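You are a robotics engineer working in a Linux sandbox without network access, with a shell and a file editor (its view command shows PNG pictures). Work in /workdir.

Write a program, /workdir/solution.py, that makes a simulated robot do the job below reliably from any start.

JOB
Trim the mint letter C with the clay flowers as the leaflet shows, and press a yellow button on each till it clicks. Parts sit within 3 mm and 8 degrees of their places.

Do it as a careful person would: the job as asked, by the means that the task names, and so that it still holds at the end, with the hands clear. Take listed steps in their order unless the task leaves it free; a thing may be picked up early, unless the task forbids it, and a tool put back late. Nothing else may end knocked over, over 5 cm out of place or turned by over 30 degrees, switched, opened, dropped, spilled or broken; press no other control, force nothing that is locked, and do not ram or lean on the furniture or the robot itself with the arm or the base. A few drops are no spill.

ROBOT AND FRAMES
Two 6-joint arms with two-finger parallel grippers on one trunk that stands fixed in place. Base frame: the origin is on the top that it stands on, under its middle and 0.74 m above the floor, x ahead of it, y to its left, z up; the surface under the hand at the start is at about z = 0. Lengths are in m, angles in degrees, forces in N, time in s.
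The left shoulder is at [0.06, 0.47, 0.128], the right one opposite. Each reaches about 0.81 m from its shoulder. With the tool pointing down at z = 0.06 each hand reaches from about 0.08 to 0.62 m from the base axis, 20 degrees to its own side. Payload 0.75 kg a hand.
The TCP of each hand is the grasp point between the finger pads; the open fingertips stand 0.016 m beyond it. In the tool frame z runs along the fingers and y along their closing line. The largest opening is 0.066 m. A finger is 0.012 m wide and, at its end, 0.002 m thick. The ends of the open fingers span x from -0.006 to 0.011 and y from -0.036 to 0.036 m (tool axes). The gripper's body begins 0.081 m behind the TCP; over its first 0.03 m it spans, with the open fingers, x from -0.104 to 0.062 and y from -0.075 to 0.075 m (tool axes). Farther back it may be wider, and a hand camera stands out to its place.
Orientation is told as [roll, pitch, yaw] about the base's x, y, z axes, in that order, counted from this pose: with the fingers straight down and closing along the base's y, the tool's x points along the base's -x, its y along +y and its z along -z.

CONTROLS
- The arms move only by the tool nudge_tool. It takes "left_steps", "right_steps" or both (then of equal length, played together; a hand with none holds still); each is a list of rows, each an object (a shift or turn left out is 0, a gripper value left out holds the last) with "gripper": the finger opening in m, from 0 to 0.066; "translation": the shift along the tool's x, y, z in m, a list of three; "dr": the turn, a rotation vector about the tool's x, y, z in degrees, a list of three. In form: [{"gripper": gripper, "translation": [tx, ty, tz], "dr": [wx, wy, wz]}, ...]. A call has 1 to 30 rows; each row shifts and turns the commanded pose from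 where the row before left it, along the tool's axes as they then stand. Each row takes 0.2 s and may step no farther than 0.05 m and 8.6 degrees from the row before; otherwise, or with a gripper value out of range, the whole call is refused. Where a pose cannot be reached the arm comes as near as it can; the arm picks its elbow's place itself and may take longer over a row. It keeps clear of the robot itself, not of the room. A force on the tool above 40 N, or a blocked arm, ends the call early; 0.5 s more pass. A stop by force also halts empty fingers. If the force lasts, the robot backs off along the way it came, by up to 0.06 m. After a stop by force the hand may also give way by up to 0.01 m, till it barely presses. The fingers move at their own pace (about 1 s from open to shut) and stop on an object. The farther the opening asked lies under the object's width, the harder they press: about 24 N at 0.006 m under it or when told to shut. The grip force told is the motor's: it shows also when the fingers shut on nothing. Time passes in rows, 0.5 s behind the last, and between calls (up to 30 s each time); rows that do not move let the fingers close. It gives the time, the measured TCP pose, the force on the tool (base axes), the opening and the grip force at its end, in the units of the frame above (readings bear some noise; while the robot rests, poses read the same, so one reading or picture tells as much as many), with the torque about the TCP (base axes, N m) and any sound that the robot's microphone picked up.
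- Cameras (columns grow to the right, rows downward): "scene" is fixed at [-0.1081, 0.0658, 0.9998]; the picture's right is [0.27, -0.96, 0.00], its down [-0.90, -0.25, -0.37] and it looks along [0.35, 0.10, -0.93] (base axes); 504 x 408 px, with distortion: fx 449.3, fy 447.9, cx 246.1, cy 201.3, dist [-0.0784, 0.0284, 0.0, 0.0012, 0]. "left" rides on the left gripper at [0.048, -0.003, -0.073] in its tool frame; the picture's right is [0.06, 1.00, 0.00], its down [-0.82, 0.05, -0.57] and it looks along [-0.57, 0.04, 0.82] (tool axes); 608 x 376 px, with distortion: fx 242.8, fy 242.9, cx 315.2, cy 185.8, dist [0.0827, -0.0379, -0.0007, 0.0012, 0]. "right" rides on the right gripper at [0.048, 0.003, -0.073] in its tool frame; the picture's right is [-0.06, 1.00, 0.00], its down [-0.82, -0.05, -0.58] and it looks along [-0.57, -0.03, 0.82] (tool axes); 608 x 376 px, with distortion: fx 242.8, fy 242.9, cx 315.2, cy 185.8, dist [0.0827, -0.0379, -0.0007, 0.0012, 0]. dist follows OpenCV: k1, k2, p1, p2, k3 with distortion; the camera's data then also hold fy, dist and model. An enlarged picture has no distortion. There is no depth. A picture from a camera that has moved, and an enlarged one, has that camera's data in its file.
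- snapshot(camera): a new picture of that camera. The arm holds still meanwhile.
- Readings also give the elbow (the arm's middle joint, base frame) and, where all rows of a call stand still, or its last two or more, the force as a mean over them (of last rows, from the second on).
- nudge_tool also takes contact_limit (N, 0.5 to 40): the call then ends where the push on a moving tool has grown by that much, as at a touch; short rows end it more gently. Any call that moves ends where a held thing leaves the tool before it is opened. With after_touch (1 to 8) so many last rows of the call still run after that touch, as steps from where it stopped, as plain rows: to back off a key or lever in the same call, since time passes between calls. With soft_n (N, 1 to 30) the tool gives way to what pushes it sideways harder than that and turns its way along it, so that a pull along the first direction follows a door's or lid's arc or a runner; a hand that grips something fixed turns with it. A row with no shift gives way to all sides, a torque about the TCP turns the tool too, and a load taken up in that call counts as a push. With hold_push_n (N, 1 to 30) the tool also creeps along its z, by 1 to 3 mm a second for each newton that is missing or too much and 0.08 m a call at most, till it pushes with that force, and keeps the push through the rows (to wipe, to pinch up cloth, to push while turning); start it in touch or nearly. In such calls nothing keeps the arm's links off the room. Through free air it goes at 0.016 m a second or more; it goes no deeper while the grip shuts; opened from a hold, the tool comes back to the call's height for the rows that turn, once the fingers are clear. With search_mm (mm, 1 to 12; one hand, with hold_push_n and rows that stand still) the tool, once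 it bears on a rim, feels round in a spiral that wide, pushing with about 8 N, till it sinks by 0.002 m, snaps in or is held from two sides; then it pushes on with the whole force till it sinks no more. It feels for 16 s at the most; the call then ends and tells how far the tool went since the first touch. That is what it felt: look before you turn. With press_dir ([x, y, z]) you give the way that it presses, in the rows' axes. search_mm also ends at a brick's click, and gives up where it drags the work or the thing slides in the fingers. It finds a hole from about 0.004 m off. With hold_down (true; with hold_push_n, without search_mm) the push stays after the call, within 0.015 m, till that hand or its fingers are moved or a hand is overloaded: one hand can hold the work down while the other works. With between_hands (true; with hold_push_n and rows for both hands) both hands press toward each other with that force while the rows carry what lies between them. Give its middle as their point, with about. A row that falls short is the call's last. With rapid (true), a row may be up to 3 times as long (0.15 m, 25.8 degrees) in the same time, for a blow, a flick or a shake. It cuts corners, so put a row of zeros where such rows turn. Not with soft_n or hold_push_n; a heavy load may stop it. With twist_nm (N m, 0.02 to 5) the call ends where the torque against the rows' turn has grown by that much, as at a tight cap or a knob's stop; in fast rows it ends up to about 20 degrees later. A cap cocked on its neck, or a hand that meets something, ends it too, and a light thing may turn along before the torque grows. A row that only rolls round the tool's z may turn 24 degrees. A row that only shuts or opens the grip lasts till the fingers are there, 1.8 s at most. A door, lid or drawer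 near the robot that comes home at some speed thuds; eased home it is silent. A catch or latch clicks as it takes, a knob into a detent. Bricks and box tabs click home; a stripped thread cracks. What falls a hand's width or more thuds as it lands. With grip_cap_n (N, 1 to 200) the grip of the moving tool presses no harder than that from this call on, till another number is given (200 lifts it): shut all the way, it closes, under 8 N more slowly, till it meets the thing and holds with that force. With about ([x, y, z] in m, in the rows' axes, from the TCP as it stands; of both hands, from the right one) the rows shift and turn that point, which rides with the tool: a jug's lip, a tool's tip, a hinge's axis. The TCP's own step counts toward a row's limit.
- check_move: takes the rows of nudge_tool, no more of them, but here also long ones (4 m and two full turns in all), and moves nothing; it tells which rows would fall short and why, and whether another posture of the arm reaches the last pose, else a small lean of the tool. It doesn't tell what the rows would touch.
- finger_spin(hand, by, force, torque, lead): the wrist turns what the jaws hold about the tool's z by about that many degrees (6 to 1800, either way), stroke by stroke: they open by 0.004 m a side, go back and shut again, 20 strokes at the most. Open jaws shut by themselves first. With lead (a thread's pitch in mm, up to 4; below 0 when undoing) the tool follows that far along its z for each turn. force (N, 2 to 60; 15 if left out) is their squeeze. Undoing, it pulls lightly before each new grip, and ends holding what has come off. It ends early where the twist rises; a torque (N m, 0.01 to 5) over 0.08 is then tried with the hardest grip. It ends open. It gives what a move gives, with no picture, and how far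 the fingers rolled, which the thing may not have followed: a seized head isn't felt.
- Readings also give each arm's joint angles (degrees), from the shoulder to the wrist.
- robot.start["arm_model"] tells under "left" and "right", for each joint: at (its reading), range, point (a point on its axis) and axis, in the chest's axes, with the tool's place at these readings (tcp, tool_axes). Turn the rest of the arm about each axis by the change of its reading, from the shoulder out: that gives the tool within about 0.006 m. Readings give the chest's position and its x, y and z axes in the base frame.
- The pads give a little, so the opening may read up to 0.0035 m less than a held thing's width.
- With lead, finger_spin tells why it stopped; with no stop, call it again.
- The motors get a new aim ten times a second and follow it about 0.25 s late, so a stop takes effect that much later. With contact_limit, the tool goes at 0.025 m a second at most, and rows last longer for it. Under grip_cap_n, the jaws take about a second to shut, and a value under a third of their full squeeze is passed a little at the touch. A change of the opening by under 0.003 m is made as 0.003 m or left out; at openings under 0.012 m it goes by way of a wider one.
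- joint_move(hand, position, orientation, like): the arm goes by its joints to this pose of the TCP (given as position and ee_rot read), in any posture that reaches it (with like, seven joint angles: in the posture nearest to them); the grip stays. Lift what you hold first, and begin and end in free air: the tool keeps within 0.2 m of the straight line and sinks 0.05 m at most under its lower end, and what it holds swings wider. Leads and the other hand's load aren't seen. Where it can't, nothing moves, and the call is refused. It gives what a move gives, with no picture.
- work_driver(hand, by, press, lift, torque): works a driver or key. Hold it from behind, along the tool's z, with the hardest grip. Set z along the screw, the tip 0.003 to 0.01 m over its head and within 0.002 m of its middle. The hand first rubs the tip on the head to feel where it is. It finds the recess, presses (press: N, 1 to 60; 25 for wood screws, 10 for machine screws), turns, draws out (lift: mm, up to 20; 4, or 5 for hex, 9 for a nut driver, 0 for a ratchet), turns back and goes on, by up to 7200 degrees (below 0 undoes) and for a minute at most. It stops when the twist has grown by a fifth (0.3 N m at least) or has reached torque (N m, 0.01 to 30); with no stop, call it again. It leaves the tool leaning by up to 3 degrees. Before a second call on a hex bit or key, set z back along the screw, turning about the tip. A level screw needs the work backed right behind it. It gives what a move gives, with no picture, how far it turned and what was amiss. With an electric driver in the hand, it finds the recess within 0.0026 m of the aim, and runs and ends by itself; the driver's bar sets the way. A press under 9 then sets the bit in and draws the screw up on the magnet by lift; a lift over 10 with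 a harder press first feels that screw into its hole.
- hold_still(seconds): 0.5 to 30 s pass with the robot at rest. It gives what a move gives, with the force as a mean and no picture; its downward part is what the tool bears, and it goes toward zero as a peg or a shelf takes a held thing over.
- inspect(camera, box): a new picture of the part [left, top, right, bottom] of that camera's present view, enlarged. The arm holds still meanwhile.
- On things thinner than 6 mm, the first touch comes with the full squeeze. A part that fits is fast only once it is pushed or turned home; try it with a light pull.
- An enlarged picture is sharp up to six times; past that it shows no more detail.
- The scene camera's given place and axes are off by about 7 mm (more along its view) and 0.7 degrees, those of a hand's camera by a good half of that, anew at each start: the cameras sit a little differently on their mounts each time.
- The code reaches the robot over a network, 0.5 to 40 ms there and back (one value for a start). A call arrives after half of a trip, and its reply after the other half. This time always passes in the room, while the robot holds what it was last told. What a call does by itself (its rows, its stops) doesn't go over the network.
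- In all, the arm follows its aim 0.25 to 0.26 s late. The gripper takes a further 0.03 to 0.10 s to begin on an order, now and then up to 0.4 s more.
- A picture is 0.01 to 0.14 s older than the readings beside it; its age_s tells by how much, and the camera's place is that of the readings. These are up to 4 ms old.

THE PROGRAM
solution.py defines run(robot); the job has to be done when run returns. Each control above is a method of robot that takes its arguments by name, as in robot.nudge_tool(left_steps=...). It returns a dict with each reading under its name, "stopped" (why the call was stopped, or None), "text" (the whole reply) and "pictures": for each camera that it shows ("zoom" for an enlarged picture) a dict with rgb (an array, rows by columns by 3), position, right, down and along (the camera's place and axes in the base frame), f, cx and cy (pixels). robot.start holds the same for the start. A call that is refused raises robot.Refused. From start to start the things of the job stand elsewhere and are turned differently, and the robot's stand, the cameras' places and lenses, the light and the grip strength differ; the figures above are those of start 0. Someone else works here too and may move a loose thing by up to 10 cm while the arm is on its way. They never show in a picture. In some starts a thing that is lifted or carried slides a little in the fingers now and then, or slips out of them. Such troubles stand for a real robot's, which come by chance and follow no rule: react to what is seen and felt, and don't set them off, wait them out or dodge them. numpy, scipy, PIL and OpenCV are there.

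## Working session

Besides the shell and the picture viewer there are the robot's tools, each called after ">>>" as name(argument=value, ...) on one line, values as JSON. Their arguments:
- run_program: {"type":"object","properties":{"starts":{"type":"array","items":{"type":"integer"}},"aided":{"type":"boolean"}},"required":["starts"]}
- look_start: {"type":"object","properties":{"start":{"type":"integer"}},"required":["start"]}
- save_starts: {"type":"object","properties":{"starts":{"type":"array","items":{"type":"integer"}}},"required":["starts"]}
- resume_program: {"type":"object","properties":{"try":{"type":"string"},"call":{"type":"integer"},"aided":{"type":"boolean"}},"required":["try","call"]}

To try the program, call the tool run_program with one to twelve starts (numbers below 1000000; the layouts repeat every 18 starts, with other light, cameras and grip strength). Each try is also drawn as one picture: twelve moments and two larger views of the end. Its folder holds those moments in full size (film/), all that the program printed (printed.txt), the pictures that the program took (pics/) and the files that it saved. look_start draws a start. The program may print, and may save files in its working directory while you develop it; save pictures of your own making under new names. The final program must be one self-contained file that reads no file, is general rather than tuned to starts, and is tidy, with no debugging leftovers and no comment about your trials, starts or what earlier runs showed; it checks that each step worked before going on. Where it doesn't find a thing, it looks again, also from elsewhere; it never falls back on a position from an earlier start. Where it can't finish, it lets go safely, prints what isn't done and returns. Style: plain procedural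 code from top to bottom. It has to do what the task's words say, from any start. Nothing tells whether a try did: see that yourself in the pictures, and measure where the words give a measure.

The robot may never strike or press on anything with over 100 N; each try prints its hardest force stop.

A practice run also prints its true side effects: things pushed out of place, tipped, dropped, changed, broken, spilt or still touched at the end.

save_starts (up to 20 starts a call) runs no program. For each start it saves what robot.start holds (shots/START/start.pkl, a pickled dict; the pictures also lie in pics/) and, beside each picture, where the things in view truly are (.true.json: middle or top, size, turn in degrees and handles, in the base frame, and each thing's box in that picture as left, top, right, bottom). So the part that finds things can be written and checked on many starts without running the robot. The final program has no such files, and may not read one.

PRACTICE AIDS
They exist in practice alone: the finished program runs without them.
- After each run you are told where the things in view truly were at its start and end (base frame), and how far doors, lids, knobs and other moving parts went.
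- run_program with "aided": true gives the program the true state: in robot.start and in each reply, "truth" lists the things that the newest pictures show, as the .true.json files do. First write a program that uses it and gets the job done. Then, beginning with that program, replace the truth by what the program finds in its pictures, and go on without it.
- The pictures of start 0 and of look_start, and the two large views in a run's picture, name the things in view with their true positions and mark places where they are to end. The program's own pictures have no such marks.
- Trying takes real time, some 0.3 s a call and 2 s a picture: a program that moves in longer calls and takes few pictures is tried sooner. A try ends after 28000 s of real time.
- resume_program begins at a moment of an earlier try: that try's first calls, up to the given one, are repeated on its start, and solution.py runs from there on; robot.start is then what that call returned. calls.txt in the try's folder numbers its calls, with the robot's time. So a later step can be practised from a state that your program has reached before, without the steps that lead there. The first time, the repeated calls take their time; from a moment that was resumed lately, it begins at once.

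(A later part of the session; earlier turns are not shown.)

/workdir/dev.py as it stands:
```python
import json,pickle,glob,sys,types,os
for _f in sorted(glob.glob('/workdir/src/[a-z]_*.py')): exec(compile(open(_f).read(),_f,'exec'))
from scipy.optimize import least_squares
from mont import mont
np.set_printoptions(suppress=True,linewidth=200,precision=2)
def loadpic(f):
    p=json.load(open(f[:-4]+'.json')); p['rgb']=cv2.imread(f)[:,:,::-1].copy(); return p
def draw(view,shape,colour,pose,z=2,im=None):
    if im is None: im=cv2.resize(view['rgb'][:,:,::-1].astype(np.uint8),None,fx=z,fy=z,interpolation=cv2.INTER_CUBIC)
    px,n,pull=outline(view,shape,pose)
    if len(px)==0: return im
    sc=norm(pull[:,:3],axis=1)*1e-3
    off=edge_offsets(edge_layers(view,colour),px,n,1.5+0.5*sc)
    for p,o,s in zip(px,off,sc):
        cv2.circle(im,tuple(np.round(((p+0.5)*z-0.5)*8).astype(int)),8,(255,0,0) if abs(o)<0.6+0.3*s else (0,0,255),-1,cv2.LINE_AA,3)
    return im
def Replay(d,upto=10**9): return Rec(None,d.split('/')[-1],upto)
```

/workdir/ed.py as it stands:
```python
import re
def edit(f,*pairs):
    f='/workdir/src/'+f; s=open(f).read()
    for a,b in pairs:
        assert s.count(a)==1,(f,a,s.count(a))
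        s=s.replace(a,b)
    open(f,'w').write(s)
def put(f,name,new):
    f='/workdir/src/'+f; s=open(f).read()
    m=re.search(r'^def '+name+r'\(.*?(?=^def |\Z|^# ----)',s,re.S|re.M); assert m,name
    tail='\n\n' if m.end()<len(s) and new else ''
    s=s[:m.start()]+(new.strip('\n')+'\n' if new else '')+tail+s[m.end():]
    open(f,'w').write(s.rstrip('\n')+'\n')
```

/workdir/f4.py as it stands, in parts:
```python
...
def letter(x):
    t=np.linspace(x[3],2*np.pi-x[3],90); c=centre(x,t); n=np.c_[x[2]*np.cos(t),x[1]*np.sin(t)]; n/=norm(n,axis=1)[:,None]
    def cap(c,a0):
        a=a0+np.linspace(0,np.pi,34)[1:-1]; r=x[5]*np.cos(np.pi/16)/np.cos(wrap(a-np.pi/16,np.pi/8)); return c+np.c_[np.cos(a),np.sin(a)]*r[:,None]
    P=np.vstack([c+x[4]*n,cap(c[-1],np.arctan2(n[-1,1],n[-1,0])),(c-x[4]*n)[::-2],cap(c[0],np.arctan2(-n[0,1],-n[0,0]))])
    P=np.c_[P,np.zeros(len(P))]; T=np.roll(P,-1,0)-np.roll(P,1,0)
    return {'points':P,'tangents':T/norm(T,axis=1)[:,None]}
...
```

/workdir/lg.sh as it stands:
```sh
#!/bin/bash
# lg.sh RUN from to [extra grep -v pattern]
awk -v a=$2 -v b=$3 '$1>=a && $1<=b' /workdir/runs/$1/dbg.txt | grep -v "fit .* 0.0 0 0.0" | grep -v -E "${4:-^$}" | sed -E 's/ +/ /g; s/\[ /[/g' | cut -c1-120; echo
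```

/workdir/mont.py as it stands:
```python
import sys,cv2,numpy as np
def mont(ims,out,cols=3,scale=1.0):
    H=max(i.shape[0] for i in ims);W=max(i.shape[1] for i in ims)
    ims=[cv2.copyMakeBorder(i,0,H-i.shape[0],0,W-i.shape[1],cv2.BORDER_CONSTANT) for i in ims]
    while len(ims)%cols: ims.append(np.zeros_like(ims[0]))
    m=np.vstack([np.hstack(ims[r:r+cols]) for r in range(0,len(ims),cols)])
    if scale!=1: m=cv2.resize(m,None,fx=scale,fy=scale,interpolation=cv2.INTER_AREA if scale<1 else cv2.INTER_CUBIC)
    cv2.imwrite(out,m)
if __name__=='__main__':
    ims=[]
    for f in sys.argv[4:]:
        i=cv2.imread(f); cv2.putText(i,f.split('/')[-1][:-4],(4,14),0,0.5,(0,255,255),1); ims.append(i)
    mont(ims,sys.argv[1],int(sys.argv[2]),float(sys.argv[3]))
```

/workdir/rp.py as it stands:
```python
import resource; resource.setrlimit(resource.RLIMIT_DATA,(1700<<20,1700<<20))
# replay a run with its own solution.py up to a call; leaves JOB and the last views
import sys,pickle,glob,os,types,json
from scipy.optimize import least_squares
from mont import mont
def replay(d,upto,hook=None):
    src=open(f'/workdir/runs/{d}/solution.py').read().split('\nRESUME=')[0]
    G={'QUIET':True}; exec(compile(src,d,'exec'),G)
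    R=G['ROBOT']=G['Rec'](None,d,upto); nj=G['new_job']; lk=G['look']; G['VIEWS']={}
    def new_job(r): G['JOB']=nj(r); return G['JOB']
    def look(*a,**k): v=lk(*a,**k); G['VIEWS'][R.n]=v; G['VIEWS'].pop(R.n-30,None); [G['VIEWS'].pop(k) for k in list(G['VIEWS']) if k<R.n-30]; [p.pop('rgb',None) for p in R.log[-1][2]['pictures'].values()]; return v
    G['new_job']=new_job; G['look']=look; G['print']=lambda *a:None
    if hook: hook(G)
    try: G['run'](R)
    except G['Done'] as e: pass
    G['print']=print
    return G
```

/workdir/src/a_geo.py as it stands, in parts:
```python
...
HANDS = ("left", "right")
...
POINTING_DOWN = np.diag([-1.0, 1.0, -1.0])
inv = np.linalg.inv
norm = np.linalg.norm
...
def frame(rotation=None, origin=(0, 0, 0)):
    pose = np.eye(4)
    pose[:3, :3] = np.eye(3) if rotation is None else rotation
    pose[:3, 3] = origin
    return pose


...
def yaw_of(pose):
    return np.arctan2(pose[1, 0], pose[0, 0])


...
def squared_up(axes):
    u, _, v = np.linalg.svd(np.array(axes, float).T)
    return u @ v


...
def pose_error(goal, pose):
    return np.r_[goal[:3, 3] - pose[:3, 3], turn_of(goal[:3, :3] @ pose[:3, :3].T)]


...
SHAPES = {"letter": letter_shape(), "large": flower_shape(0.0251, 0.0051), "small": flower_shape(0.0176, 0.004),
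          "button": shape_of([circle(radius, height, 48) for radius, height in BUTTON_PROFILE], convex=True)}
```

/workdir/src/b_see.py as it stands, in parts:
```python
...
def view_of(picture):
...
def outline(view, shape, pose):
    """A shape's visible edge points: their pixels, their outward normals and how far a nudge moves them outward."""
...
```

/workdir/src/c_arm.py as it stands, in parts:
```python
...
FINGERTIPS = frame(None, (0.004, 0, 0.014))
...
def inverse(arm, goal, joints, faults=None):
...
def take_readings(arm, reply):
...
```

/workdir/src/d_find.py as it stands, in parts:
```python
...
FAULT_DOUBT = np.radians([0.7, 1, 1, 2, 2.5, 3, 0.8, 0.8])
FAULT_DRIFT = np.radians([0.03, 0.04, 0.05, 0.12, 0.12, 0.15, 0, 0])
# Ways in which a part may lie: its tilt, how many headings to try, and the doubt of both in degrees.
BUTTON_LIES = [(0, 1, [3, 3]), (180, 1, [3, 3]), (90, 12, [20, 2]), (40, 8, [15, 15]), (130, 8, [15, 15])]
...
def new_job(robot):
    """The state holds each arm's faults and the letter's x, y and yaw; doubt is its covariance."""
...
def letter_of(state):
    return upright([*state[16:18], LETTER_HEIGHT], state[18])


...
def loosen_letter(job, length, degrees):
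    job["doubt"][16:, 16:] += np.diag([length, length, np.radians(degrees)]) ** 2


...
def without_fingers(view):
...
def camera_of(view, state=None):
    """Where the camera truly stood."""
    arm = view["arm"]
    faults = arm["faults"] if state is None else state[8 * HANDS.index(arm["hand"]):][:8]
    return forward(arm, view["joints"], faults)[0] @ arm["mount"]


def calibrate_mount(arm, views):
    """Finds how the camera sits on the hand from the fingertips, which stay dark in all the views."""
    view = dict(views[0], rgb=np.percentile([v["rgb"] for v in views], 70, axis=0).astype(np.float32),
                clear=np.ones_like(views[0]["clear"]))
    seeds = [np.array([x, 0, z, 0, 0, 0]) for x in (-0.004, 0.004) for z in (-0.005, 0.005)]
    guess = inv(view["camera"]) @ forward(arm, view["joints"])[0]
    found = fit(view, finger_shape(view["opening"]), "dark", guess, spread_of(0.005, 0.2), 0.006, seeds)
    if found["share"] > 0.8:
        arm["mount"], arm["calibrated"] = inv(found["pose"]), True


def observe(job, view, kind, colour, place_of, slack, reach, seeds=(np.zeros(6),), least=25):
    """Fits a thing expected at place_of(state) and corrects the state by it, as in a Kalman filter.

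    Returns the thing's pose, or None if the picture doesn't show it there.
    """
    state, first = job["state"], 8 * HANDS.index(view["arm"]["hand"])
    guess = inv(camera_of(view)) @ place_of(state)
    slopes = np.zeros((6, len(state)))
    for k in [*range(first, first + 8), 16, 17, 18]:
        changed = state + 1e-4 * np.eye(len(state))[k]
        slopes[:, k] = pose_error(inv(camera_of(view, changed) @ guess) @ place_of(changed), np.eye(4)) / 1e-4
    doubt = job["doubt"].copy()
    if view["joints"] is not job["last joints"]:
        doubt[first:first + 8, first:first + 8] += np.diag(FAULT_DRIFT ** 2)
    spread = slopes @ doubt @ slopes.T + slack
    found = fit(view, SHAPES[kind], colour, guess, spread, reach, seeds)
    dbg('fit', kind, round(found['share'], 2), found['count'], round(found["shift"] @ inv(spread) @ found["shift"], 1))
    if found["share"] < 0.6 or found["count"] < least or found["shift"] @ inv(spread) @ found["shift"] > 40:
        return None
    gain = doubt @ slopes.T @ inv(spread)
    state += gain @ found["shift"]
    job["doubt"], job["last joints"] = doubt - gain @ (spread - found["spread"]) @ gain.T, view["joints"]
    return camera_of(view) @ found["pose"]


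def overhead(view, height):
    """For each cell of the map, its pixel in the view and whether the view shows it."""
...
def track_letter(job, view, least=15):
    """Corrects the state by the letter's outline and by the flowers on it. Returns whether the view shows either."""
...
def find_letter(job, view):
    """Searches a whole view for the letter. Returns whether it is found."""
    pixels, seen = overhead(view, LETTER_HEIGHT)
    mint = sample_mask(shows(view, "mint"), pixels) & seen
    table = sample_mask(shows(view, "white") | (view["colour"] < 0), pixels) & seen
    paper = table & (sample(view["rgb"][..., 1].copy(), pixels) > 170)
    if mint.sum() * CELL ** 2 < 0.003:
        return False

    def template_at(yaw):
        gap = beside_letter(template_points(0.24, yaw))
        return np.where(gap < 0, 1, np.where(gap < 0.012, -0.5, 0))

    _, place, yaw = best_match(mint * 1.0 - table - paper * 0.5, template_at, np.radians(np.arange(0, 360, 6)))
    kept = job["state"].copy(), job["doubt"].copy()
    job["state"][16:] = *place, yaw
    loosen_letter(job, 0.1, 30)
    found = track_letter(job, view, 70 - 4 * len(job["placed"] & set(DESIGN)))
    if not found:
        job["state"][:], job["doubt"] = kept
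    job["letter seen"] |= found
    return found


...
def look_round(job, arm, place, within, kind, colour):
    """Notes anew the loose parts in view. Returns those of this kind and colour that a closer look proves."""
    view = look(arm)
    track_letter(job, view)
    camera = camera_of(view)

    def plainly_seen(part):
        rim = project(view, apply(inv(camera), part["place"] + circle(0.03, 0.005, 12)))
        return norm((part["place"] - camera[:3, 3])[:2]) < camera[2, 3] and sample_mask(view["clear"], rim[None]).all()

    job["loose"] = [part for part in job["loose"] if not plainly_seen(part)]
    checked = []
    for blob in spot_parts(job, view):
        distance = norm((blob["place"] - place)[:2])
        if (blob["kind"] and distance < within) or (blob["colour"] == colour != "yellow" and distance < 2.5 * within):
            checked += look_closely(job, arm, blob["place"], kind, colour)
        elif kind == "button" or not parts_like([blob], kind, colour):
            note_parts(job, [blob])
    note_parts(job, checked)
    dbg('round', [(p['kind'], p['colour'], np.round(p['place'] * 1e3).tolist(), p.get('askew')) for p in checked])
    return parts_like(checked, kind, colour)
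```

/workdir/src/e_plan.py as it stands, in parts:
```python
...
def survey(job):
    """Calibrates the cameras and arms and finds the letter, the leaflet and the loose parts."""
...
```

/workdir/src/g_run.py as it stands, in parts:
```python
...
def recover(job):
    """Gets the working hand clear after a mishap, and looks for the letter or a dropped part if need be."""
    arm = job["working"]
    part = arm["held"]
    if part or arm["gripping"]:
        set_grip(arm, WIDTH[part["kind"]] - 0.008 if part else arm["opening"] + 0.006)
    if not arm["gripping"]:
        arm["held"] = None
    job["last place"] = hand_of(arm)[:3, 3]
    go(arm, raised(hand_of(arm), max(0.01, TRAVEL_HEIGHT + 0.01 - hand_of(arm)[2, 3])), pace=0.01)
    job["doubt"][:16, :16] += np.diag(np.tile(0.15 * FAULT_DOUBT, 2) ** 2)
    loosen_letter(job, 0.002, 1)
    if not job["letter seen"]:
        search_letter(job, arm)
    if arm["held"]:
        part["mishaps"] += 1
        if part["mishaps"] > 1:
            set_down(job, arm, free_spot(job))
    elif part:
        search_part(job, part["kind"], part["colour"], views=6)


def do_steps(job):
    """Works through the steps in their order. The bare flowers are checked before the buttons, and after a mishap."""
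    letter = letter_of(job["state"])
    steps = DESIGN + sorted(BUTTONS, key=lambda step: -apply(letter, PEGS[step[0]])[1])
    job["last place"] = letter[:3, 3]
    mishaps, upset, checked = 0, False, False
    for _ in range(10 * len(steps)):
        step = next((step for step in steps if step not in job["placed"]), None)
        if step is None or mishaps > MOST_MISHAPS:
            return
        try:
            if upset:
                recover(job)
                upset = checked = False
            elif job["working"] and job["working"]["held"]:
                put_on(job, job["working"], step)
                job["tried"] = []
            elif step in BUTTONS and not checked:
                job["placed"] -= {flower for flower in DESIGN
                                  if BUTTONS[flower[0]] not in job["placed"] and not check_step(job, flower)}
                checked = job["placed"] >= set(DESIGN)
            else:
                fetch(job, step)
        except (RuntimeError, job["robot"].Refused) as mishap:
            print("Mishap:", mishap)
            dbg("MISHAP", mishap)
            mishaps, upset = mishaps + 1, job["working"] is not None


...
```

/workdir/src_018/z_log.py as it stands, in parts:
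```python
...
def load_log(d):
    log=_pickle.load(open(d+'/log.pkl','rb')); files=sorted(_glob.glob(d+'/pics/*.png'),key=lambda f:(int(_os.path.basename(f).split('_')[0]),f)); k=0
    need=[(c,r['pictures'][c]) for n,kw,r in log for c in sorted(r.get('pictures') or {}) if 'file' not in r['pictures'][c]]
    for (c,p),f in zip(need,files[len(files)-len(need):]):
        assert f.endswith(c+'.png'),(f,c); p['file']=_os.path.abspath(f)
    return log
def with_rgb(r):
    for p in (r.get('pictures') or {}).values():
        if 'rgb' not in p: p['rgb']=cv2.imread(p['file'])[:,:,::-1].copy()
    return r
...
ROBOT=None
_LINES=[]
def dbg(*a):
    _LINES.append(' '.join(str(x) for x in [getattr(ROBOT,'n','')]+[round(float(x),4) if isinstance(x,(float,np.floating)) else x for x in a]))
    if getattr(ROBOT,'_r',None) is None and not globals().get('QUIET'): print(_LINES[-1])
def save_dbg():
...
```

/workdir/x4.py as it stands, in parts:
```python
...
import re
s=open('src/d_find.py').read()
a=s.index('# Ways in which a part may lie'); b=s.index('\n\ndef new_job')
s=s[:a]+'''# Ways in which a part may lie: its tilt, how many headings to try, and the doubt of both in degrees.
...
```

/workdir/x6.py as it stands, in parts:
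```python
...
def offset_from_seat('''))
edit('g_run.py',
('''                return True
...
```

```bash
cd /workdir && cat > fake.py <<'EOF'
# offline replay of a clean run from its pictures alone (readings derived from the camera's place)
exec(open('/workdir/dev.py').read())
class Fake:
    Refused=KeyError
    def __init__(s,d,start):
        s.start=start; s.n=0; s.k=0; s.last=start; s.arms=None
        s.f=[f for f in sorted(glob.glob(f'/workdir/runs/{d}/pics/*.png'),key=lambda f:(int(os.path.basename(f).split('_')[0]),f)) if not os.path.basename(f).startswith('000')]
    def reading(s,hand):
        r=dict(s.last,stopped=None)
        if s.k<len(s.f):
            p=json.load(open(s.f[s.k][:-4]+'.json')); arm=s.arms[hand]
            if s.f[s.k].endswith(hand+'.png'):
                tool=frame(squared_up([p['right'],p['down'],p['along']]),p['position'])@inv(s.mount[hand])
                j=inverse(arm,tool,inverse(arm,arm['aim'],arm['joints'])); t=tool@inv(FINGERTIPS)
            else:
                j=inverse(arm,arm['aim'],arm['joints']); t=arm['aim']@inv(FINGERTIPS)
            r[hand+'_position']=t[:3,3]; r[hand+'_ee_rot']=Rotation.from_matrix(t[:3,:3]@POINTING_DOWN).as_euler('xyz',degrees=True); r[hand+'_joint angles']=np.insert(np.degrees(j),2,0)
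        return r
    def nudge_tool(s,**kw):
        hand=list(kw)[0][:-6]; arm=s.arms[hand]; j=inverse(arm,arm['aim'],arm['path end']); t=arm['aim']@inv(FINGERTIPS)
        s.last=r=dict(s.last,stopped=None); r[hand+'_position']=t[:3,3]; r[hand+'_ee_rot']=Rotation.from_matrix(t[:3,:3]@POINTING_DOWN).as_euler('xyz',degrees=True); r[hand+'_joint angles']=np.insert(np.degrees(j),2,0)
        return r
    def joint_move(s,**kw): return s.last
    def snapshot(s,camera):
        f=s.f[s.k]; assert f.endswith(camera+'.png'),(f,camera); s.n=int(os.path.basename(f).split('_')[0]); s.k+=1
        return {'pictures':{camera:loadpic(f)}}
def offline(d,start):
    global ROBOT,look,follow
    R=ROBOT=Fake(d,start); job=new_job(R); R.arms=job['arms']; R.mount={h:a['mount'].copy() for h,a in R.arms.items()}
    if not hasattr(offline,'l'): offline.l=look; offline.f=follow
    def look(arm,*a):
        take_readings(arm,R.reading(arm['hand'])); v=offline.l(arm,*a); v['n']=R.n; return v
    def follow(arm,path,*a,**k): arm['path end']=path[-1]; offline.f(arm,path,*a,**k); arm['lag'][:]=0; arm['aim']=arm['aim'] if arm['aim'] is not None else arm['read pose']
    return job
EOF
cat > y1.py <<'EOF'
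exec(open('/workdir/fake.py').read())
start=with_rgb(load_log('runs/027_start907')[0][2]); QUIET=True
job=offline('026_start907',start)
_o=observe
def observe(job,view,kind,*a,**k):
    n=len(_LINES); r=_o(job,view,kind,*a,**k); s=job['state']
    if ' 0.0 0 0.0' not in _LINES[-1]: print(view['n'],view['arm']['hand'],_LINES[-1].split('fit')[1],r is not None,np.round(np.degrees(s[8*HANDS.index(view['arm']['hand']):][:8]),1),np.round(s[16:18]*1e3),round(np.degrees(s[18])))
    return r
_c=calibrate_mount
def calibrate_mount(arm,v):
    m=arm['mount'].copy(); _c(arm,v); e=pose_error(arm['mount'],m); print('mount',arm['hand'],arm['calibrated'],e[:3]*1e3,np.degrees(e[3:]))
_f=find_leaflet
def find_leaflet(job,v): _f(job,v); print('leaflet',None if job['leaflet'] is None else (job['leaflet'][:2,3],np.degrees(yaw_of(job['leaflet']))))
try: survey(job)
except AssertionError as e: print(e)
EOF
timeout 300 python3 y1.py; ls runs/026_start907/pics | grep png | sort -n | head -26 | tr '\n' ' '; echo; ./lg.sh 027_start907 0 40 "short"
```

```text
mount right True [0.89 2.49 4.04] [-0.08  0.07  0.16]
mount left True [ 3.04  1.2  -4.47] [-0.14  0.03  0.22]
11 right  letter 0.61 86 17.1 True [-0.  -1.1 -0.7  1.9  9.4  0.  -0.1 -0.5] [255. -65.] 259
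leaflet (array([ 0.45, -0.12]), np.float64(-9.0))
40 left  letter 0.07 10 97.3 False [0. 0. 0. 0. 0. 0. 0. 0.] [255. -65.] 259
40 left  letter 1.0 152 0.5 True [-0.   0.2  0.  -0.3 -1.5  0.   0.1  0. ] [300. -50.] 262
42 left  letter 1.0 156 5.1 True [-0.1  0.3 -0.1 -0.3 -1.5  5.8  0.3 -0.1] [305. -45.] 268
46 right  letter 0.04 7 8.9 False [-0.  -1.1 -0.7  1.9  9.4 -0.  -0.1 -0.5] [305. -45.] 268
46 right  letter 0.85 142 257.2 False [-0.  -1.1 -0.7  1.9  9.4 -0.  -0.1 -0.5] [268. -66.] 270
49 right  letter 0.04 5 4.0 False [-0.  -1.1 -0.7  1.9  9.4 -0.  -0.1 -0.5] [305. -45.] 268
49 right  letter 0.54 83 3.2 False [-0.  -1.1 -0.7  1.9  9.4 -0.  -0.1 -0.5] [268. -68.] 258
11 right  letter 0.06 8 27.6 False [-0.  -1.1 -0.7  1.9  9.4 -0.  -0.1 -0.5] [305. -45.] 268
14 right  letter 0.07 11 8.7 False [-0.  -1.1 -0.7  1.9  9.4 -0.  -0.1 -0.5] [305. -45.] 268
16 right  letter 0.03 5 7.5 False [-0.  -1.1 -0.7  1.9  9.4 -0.  -0.1 -0.5] [305. -45.] 268
30 left  letter 1.0 100 15.4 True [ 0.3 -0.   0.4 -0.1 -2.   8.  -0.2  0.3] [303. -41.] 270
32 left  letter 0.98 184 4.7 True [ 0.4  0.2  0.2 -0.3 -1.9  8.1 -0.2  0.2] [303. -42.] 269
35 left  letter 1.0 95 4.1 True [ 0.4  0.4  0.1 -0.2 -1.9  8.1 -0.3  0.1] [303. -42.] 270
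37 left  letter 1.0 55 5.4 True [ 0.4  0.5  0.1 -0.3 -2.   7.9 -0.4  0.1] [303. -42.] 269
leaflet (array([ 0.5, -0.1]), np.float64(-1.5000000000000002))
000_left.png 000_right.png 000_scene.png 006_right.png 009_right.png 011_right.png 014_right.png 016_right.png 019_right.png 025_left.png 027_left.png 030_left.png 032_left.png 035_left.png 037_left.png 040_left.png 042_left.png 046_right.png 049_right.png 052_right.png 053_zoom.png 055_right.png 056_zoom.png 060_zoom.png 064_right.png 065_zoom.png 
30 fit letter 0.58 80 15.9
30 fit letter 0.99 185 1.2
33 fit letter 0.99 163 5.6
35 fit letter 1.0 151 11.3
38 fit letter 1.0 158 1.2
40 fit letter 1.0 159 2.1
40 fit letter 1.0 68 9.0
40 fit letter 1.0 135 1.5
40 fit letter 0.99 185 0.6
40 fit letter 0.99 156 1.0
40 fit letter 1.0 67 1.5
40 fit letter 1.0 53 10.9
40 fit letter 1.0 91 2.8
40 fit letter 0.99 185 0.7
40 fit letter 0.99 99 1.9
40 PLAN (4, 'large', 'pink') [117. -140. 0.] right 0.0 None
```

```bash
cd /workdir && cat runs/02[45]_*/dbg.txt | grep "fit letter" | awk '$6<=40 && $5>=15{b=int($4*10); c[b]++} END{for(k=0;k<=10;k++) printf "%d:%d ",k,c[k]; print ""}'; for k in large small button; do cat runs/02[45]_*/dbg.txt | grep "fit $k" | awk '$6<=40 && $5>=25{b=int($4*10); c[b]++} END{for(k=0;k<=10;k++) printf "%d:%d ",k,c[k]; print ""}'; done
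cat > y2.py <<'EOF'
# collect survey views (with the calibrated mount and the final faults) from dev runs
exec(open('/workdir/rp.py').read())
import numpy as np
out=[]
for d in sys.argv[2:]:
    V=[]
    def hook(G):
        lk=G['look']
        def look(*a,**k): v=lk(*a,**k); V.append((G['ROBOT'].n,v)); return v
        G['look']=look
        def do_steps(job): raise G['Done']()
        G['do_steps']=do_steps
    G=replay(d,200,hook); job=G['JOB']; log=G['ROBOT'].old
    arms={h:{k:v for k,v in a.items() if k!='robot'} for h,a in job['arms'].items()}
    out.append({'run':d,'state':job['state'].copy(),'arms':arms,'views':[(n,v['arm']['hand'],v['joints'],v['opening'],{k:x for k,x in list(log[n][2]['pictures'].values())[0].items() if k!='rgb'}) for n,v in V]})
pickle.dump(out,open(sys.argv[1],'wb'))
EOF
timeout 500 python3 y2.py sv1.pkl $(cd runs; ls -d 024_*) & timeout 500 python3 y2.py sv2.pkl $(cd runs; ls -d 025_*) 027_start907; wait; ls -la sv?.pkl
```

```text
0:0 1:1 2:1 3:1 4:2 5:3 6:9 7:10 8:33 9:676 10:2147 
0:0 1:0 2:0 3:2 4:6 5:30 6:86 7:152 8:268 9:1666 10:1448 
0:0 1:0 2:0 3:2 4:3 5:8 6:28 7:94 8:188 9:1216 10:1031 
0:0 1:0 2:0 3:0 4:0 5:0 6:0 7:0 8:4 9:103 10:626 
-rw-r--r-- 1 agent agent 148277 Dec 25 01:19 sv1.pkl
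-rw-r--r-- 1 agent agent 160647 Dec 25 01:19 sv2.pkl
```

```bash
cd /workdir && cat > y3.py <<'EOF'
# fresh find_letter on each survey view; compares with the run's final estimate
exec(open('/workdir/dev.py').read()); QUIET=True
import time
res=[]; t0=time.time()
for rec in pickle.load(open(sys.argv[1],'rb')):
    best=True
    vs=[]
    for n,h,j,op,p in rec['views']:
        v=view_of(with_rgb({'pictures':{'a':dict(p)}})['pictures']['a']); vs.append((n,h,j,op,v))
    for n,h,j,op,v in vs:
        state=np.zeros(19); arms={k:dict(a,faults=state[8*i:8*i+8]) for i,(k,a) in enumerate(rec['arms'].items())}
        job={'state':state,'doubt':np.diag(np.r_[FAULT_DOUBT,FAULT_DOUBT,1,1,1]**2),'arms':arms,'last joints':None,'letter seen':False,'placed':set()}
        view=without_fingers(dict(v,arm=arms[h],joints=j,opening=op)); _LINES.clear()
        ok=find_letter(job,view)
        if not _LINES: continue
        w=_LINES[-1].split()[-3:]; true=inv(camera_of(view,rec['state']))@letter_of(rec['state'])
        e=pose_error(inv(camera_of(view))@letter_of(state),true)
        res.append((ok,float(w[0]),int(w[1]),float(w[2]),norm(e[:3])*1e3,np.degrees(norm(e[3:]))))
        if ok and (res[-1][4]>8 or res[-1][5]>3.5): print(rec['run'],n,h,np.round(res[-1][1:],2))
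r=np.array(res,float); a=r[r[:,0]>0]
print(len(r),'found',len(a),'share hist',np.histogram(a[:,1],[0.6,0.7,0.8,0.85,0.9,0.95,1.01])[0],'missed with count>=40',((r[:,0]==0)&(r[:,2]>=40)).sum(),round(time.time()-t0),'s')
EOF
timeout 550 python3 y3.py sv1.pkl > o1.txt & timeout 550 python3 y3.py sv2.pkl > o2.txt; wait; cat o1.txt o2.txt
```

```text
024_start47 7 right [  0.64 107.    15.6    5.81   6.19]
024_start47 9 right [  0.61 106.    26.1    7.24   7.78]
156 found 95 share hist [ 2  1  0  1  3 88] missed with count>=40 33 169 s
025_start64 13 right [ 0.65 71.    7.7  12.91 20.32]
025_start65 23 right [  0.63 109.    25.6    8.64   7.8 ]
168 found 113 share hist [  2   1   0   0   1 109] missed with count>=40 31 180 s
```

```bash
cd /workdir && cat > x7.py <<'EOF'
from ed import *
edit('d_find.py',
("# Ways in which a part","SMALL_CHANGE = np.r_[np.radians(np.ones(16)), 0.004, 0.004, np.radians(2)]\n# Ways in which a part"),
('''    Returns the thing's pose, or None if the picture doesn't show it there.
''','''    Returns the thing's pose, or None if the picture doesn't show it there. A large correction needs a close match.
'''),
('''    if found["share"] < 0.6 or found["count"] < least or found["shift"] @ inv(spread) @ found["shift"] > 40:
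        return None
    gain = doubt @ slopes.T @ inv(spread)
    state += gain @ found["shift"]
''','''    gain = doubt @ slopes.T @ inv(spread)
    change, surprise = gain @ found["shift"], found["shift"] @ inv(spread) @ found["shift"]
    if found["share"] < 0.85 and found["share"] >= 0.6 and found["count"] >= least and surprise <= 40 and (np.abs(change) > SMALL_CHANGE).any(): dbg('REJECT', kind, round(found['share'], 2), found['count'], (np.abs(change) / SMALL_CHANGE).max(), (np.abs(change) / SMALL_CHANGE).argmax())
    if found["share"] < (0.6 if all(abs(change) < SMALL_CHANGE) else 0.85) or found["count"] < least or surprise > 40:
        return None
    state += change
'''),
('''def look(arm,''','''def loosen_arm(job, arm, share):
    first = 8 * HANDS.index(arm["hand"])
    job["doubt"][first:first + 8, first:first + 8] += np.diag(share * FAULT_DOUBT) ** 2


def look(arm,'''),
('''    loosen_letter(job, 0.1, 30)
''','''    loosen_letter(job, 0.1, 30)
    loosen_arm(job, view["arm"], 1)
'''),
('''    """Searches a whole view for the letter. Returns whether it is found."""''',
 '''    """Searches a whole view for the letter, trusting neither its place nor the arm. Returns whether it is found."""'''),
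('''    view = look(arm)
    track_letter(job, view)
    camera''','''    view = look(arm)
    if not track_letter(job, view):
        find_letter(job, view)
    camera'''))
edit('g_run.py',('''    job["doubt"][:16, :16] += np.diag(np.tile(0.15 * FAULT_DOUBT, 2) ** 2)
''','''    loosen_arm(job, arm, 0.15)
'''))
EOF
python3 x7.py; timeout 550 python3 y3.py sv1.pkl > o1.txt & (timeout 550 python3 y3.py sv2.pkl > o2.txt;  timeout 100 python3 y1.py > o3.txt); wait; cat o1.txt o2.txt o3.txt
```

```text
mount right True [0.89 2.49 4.04] [-0.08  0.07  0.16]
mount left True [ 3.04  1.2  -4.47] [-0.14  0.03  0.22]Traceback (most recent call last):
  File "/workdir/y3.py", line 18, in <module>
    res.append((ok,float(w[0]),int(w[1]),float(w[2]),norm(e[:3])*1e3,np.degrees(norm(e[3:]))))
                               ~~~^^^^^^
ValueError: invalid literal for int() with base 10: '5.4829'
Traceback (most recent call last):
  File "/workdir/y1.py", line 14, in <module>
    try: survey(job)
         ~~~~~~^^^^^
  File "/workdir/src/e_plan.py", line 246, in survey
    find_letter(job, view)
    ~~~~~~~~~~~^^^^^^^^^^^
  File "/workdir/src/d_find.py", line 188, in find_letter
    found = track_letter(job, view, 70 - 4 * len(job["placed"] & set(DESIGN)))
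  File "/workdir/src/d_find.py", line 161, in track_letter
    seen = [observe(job, without_placed(job, view, job["placed"]), "letter", "mint", letter_of,
            ~~~~~~~^^^^^^^^^^^^^^^^^^^^^^^^^^^^^^^^^^^^^^^^^^^^^^^^^^^^^^^^^^^^^^^^^^^^^^^^^^^^
  File "/workdir/y1.py", line 7, in observe
    if ' 0.0 0 0.0' not in _LINES[-1]: print(view['n'],view['arm']['hand'],_LINES[-1].split('fit')[1],r is not None,np.round(np.degrees(s[8*HANDS.index(view['arm']['hand']):][:8]),1),np.round(s[16:18]*1e3),round(np.degrees(s[18])))
                                                                           ~~~~~~~~~~~~~~~~~~~~~~~^^^
IndexError: list index out of range
Traceback (most recent call last):
  File "/workdir/y3.py", line 18, in <module>
    res.append((ok,float(w[0]),int(w[1]),float(w[2]),norm(e[:3])*1e3,np.degrees(norm(e[3:]))))
                               ~~~^^^^^^
ValueError: invalid literal for int() with base 10: '2.7977'
```

```bash
cd /workdir && python3 - <<'EOF'
import re
s=open('src/d_find.py').read()
s=re.sub(r"    if found\[\"share\"\] < 0.85 and found.*dbg\('REJECT'.*\n","    dbg(*(['REJECT', kind, round(found['share'], 2), found['count'], (abs(change) / SMALL_CHANGE).max(), (abs(change) / SMALL_CHANGE).argmax()] if 0.6 <= found['share'] < 0.85 and found['count'] >= least and surprise <= 40 and any(abs(change) > SMALL_CHANGE) else []))\n",s)
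open('src/d_find.py','w').write(s)
s=open('src/z_log.py').read().replace("def dbg(*a):\n","def dbg(*a):\n    if not a: return\n"); open('src/z_log.py','w').write(s)
for f in ('y1.py','y3.py'):
    s=open(f).read().replace("_LINES[-1]","[l for l in _LINES[-2:] if 'fit' in l][-1]"); open(f,'w').write(s)
EOF
timeout 550 python3 y3.py sv1.pkl > o1.txt & (timeout 550 python3 y3.py sv2.pkl > o2.txt;  timeout 100 python3 y1.py > o3.txt); wait; cat o1.txt o2.txt o3.txt
```

```text
156 found 92 share hist [ 0  0  0  1  3 88] missed with count>=40 37 177 s
168 found 109 share hist [  0   0   0   0   1 108] missed with count>=40 36 187 s
mount right True [0.89 2.49 4.04] [-0.08  0.07  0.16]
mount left True [ 3.04  1.2  -4.47] [-0.14  0.03  0.22]
11 right  letter 0.61 86 9.0 False [0. 0. 0. 0. 0. 0. 0. 0.] [300. -28.] 258
14 right  letter 0.99 185 0.6 True [ 0.  -0.   0.  -1.4  2.  -0.  -0.   0. ] [299. -46.] 269
leaflet (array([ 0.49, -0.13]), np.float64(-1.5000000000000002))
40 left  letter 1.0 152 3.4 True [-0.4  0.4 -0.1 -0.3 -1.4  3.7  0.2 -0.1] [306. -45.] 266
42 left  letter 1.0 156 4.3 True [ 0.1  0.2 -0.1 -0.3 -1.5  6.3  0.4 -0.1] [304. -45.] 268
46 right  letter 0.99 165 4.4 True [-0.7  0.8 -0.6 -1.3  2.3 -0.6  0.  -0.4] [304. -45.] 269
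49 right  letter 0.99 151 2.7 True [-0.7  1.1 -0.5 -1.3  2.2 -0.6 -0.4 -0.7] [305. -44.] 269
9 right  letter 1.0 68 4.0 True [-0.6  1.  -0.5 -1.2  2.1 -0.3 -0.3 -0.5] [303. -45.] 269
11 right  letter 1.0 137 1.0 True [-0.6  0.9 -0.4 -1.2  2.2 -0.4 -0.3 -0.5] [303. -45.] 269
14 right  letter 0.99 185 0.9 True [-0.6  0.9 -0.4 -1.2  2.2 -0.4 -0.3 -0.5] [303. -45.] 269
16 right  letter 1.0 154 1.0 True [-0.6  0.9 -0.4 -1.2  2.3 -0.3 -0.3 -0.6] [303. -45.] 269
19 right  letter 1.0 66 1.3 True [-0.6  0.9 -0.4 -1.2  2.2 -0.5 -0.3 -0.5] [303. -45.] 269
30 left  letter 1.0 100 10.0 True [ 0.6  0.1  0.3 -0.1 -1.9  8.1 -0.2  0.2] [301. -43.] 269
32 left  letter 0.98 184 4.2 True [ 0.6  0.2  0.1 -0.3 -1.8  8.1 -0.2  0.1] [301. -43.] 269
35 left  letter 1.0 95 3.9 True [ 0.6  0.4  0.1 -0.2 -1.8  8.2 -0.3  0.1] [301. -43.] 269
37 left  letter 1.0 55 5.4 True [ 0.5  0.5  0.1 -0.3 -2.   8.  -0.3  0.1] [302. -43.] 269
leaflet (array([ 0.5 , -0.12]), np.float64(-1.5000000000000002))
```

```bash
cd /workdir && sed 's/^try: survey(job)/_fl=find_letter\ndef find_letter(job,view):\n    global SMALL_CHANGE\n    k=SMALL_CHANGE; SMALL_CHANGE=k*(1 if job["letter seen"] else 100); r=_fl(job,view); SMALL_CHANGE=k; return r\ntry: survey(job)/' y1.py > y4.py; cat > y5.py <<'EOF'
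# convergence of the letter's first fit under extra wrist errors, with and without more seeds
exec(open('/workdir/dev.py').read()); QUIET=True
rng=np.random.default_rng(1); _fit=fit; R=[]
def fit(view,shape,colour,guess,spread,reach,seeds):
    a=_fit(view,shape,colour,guess,spread,reach,seeds)
    eye=inv(guess)[:3,3]
    b=_fit(view,shape,colour,guess,spread,reach,[a['shift']])
    c=_fit(view,shape,colour,guess,spread,reach,[np.r_[k*eye,0,0,0] for k in (-0.07,0.07)])
    d=_fit(view,shape,colour,guess,spread,reach*2,seeds)
    R.append([x['share']>=0.85 and x['count']>=70 for x in (a,b,c,d)]); return a
for rec in pickle.load(open(sys.argv[1],'rb'))[:10]:
    for n,h,j,op,p in rec['views']:
        v=view_of(with_rgb({'pictures':{'a':dict(p)}})['pictures']['a'])
        state=rec['state'].copy(); state[:16]+=1.3*np.r_[FAULT_DOUBT,FAULT_DOUBT]*rng.normal(size=16); arms={k:dict(a,faults=state[8*i:8*i+8]) for i,(k,a) in enumerate(rec['arms'].items())}
        job={'state':state,'doubt':np.diag(np.r_[FAULT_DOUBT,FAULT_DOUBT,1,1,1]**2),'arms':arms,'last joints':None,'letter seen':False,'placed':set()}
        view=without_fingers(dict(v,arm=arms[h],joints=j,opening=op))
        if len(outline(view,SHAPES['letter'],inv(camera_of(view,rec['state']))@letter_of(rec['state']))[0])>=80: find_letter(job,view)
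R=np.array(R); print(len(R),'plain',R[:,0].sum(),'+refit',(R[:,0]|R[:,1]).sum(),'+scale seeds',(R[:,0]|R[:,2]).sum(),'wide',R[:,3].sum(),'+wide',(R[:,0]|R[:,3]).sum(),'any',R.any(1).sum())
EOF
timeout 500 python3 y5.py sv1.pkl > o1.txt & (timeout 100 python3 y4.py > o3.txt; timeout 450 python3 y5.py sv2.pkl > o2.txt); wait; cat o1.txt o2.txt; grep right o3.txt
```

```text
102 plain 67 +refit 72 +scale seeds 71 wide 85 +wide 85 any 85
104 plain 70 +refit 77 +scale seeds 77 wide 93 +wide 94 any 94
mount right True [0.89 2.49 4.04] [-0.08  0.07  0.16]
11 right  letter 0.61 86 9.0 True [-0.  -1.2 -0.8  2.   9.6  0.  -0.1 -0.5] [254. -66.] 259
46 right  letter 0.05 9 17.4 False [-0.  -1.1 -0.8  2.   9.6 -0.  -0.1 -0.5] [305. -44.] 268
46 right  letter 0.99 165 12.3 True [ 0.   0.3 -0.5 -1.2  2.6  0.2  0.5 -0.4] [300. -43.] 269
49 right  letter 0.99 150 9.6 True [ 0.9  0.9 -0.5 -1.3  2.3  1.  -1.5 -0.1] [293. -42.] 269
9 right  letter 1.0 68 2.1 True [ 0.5  0.7 -0.4 -1.1  2.2  0.7 -1.5 -0. ] [295. -43.] 269
11 right  letter 1.0 137 2.2 True [ 0.3  0.8 -0.3 -1.2  2.3  0.4 -1.4 -0.2] [297. -44.] 269
14 right  letter 0.99 185 1.4 True [ 0.2  0.7 -0.3 -1.2  2.3  0.3 -1.4 -0.2] [297. -44.] 269
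16 right  letter 1.0 154 1.2 True [ 0.2  0.7 -0.4 -1.2  2.3  0.3 -1.4 -0.2] [298. -44.] 269
19 right  letter 1.0 66 1.6 True [ 0.1  0.7 -0.4 -1.2  2.2  0.1 -1.5 -0.2] [298. -44.] 269
```

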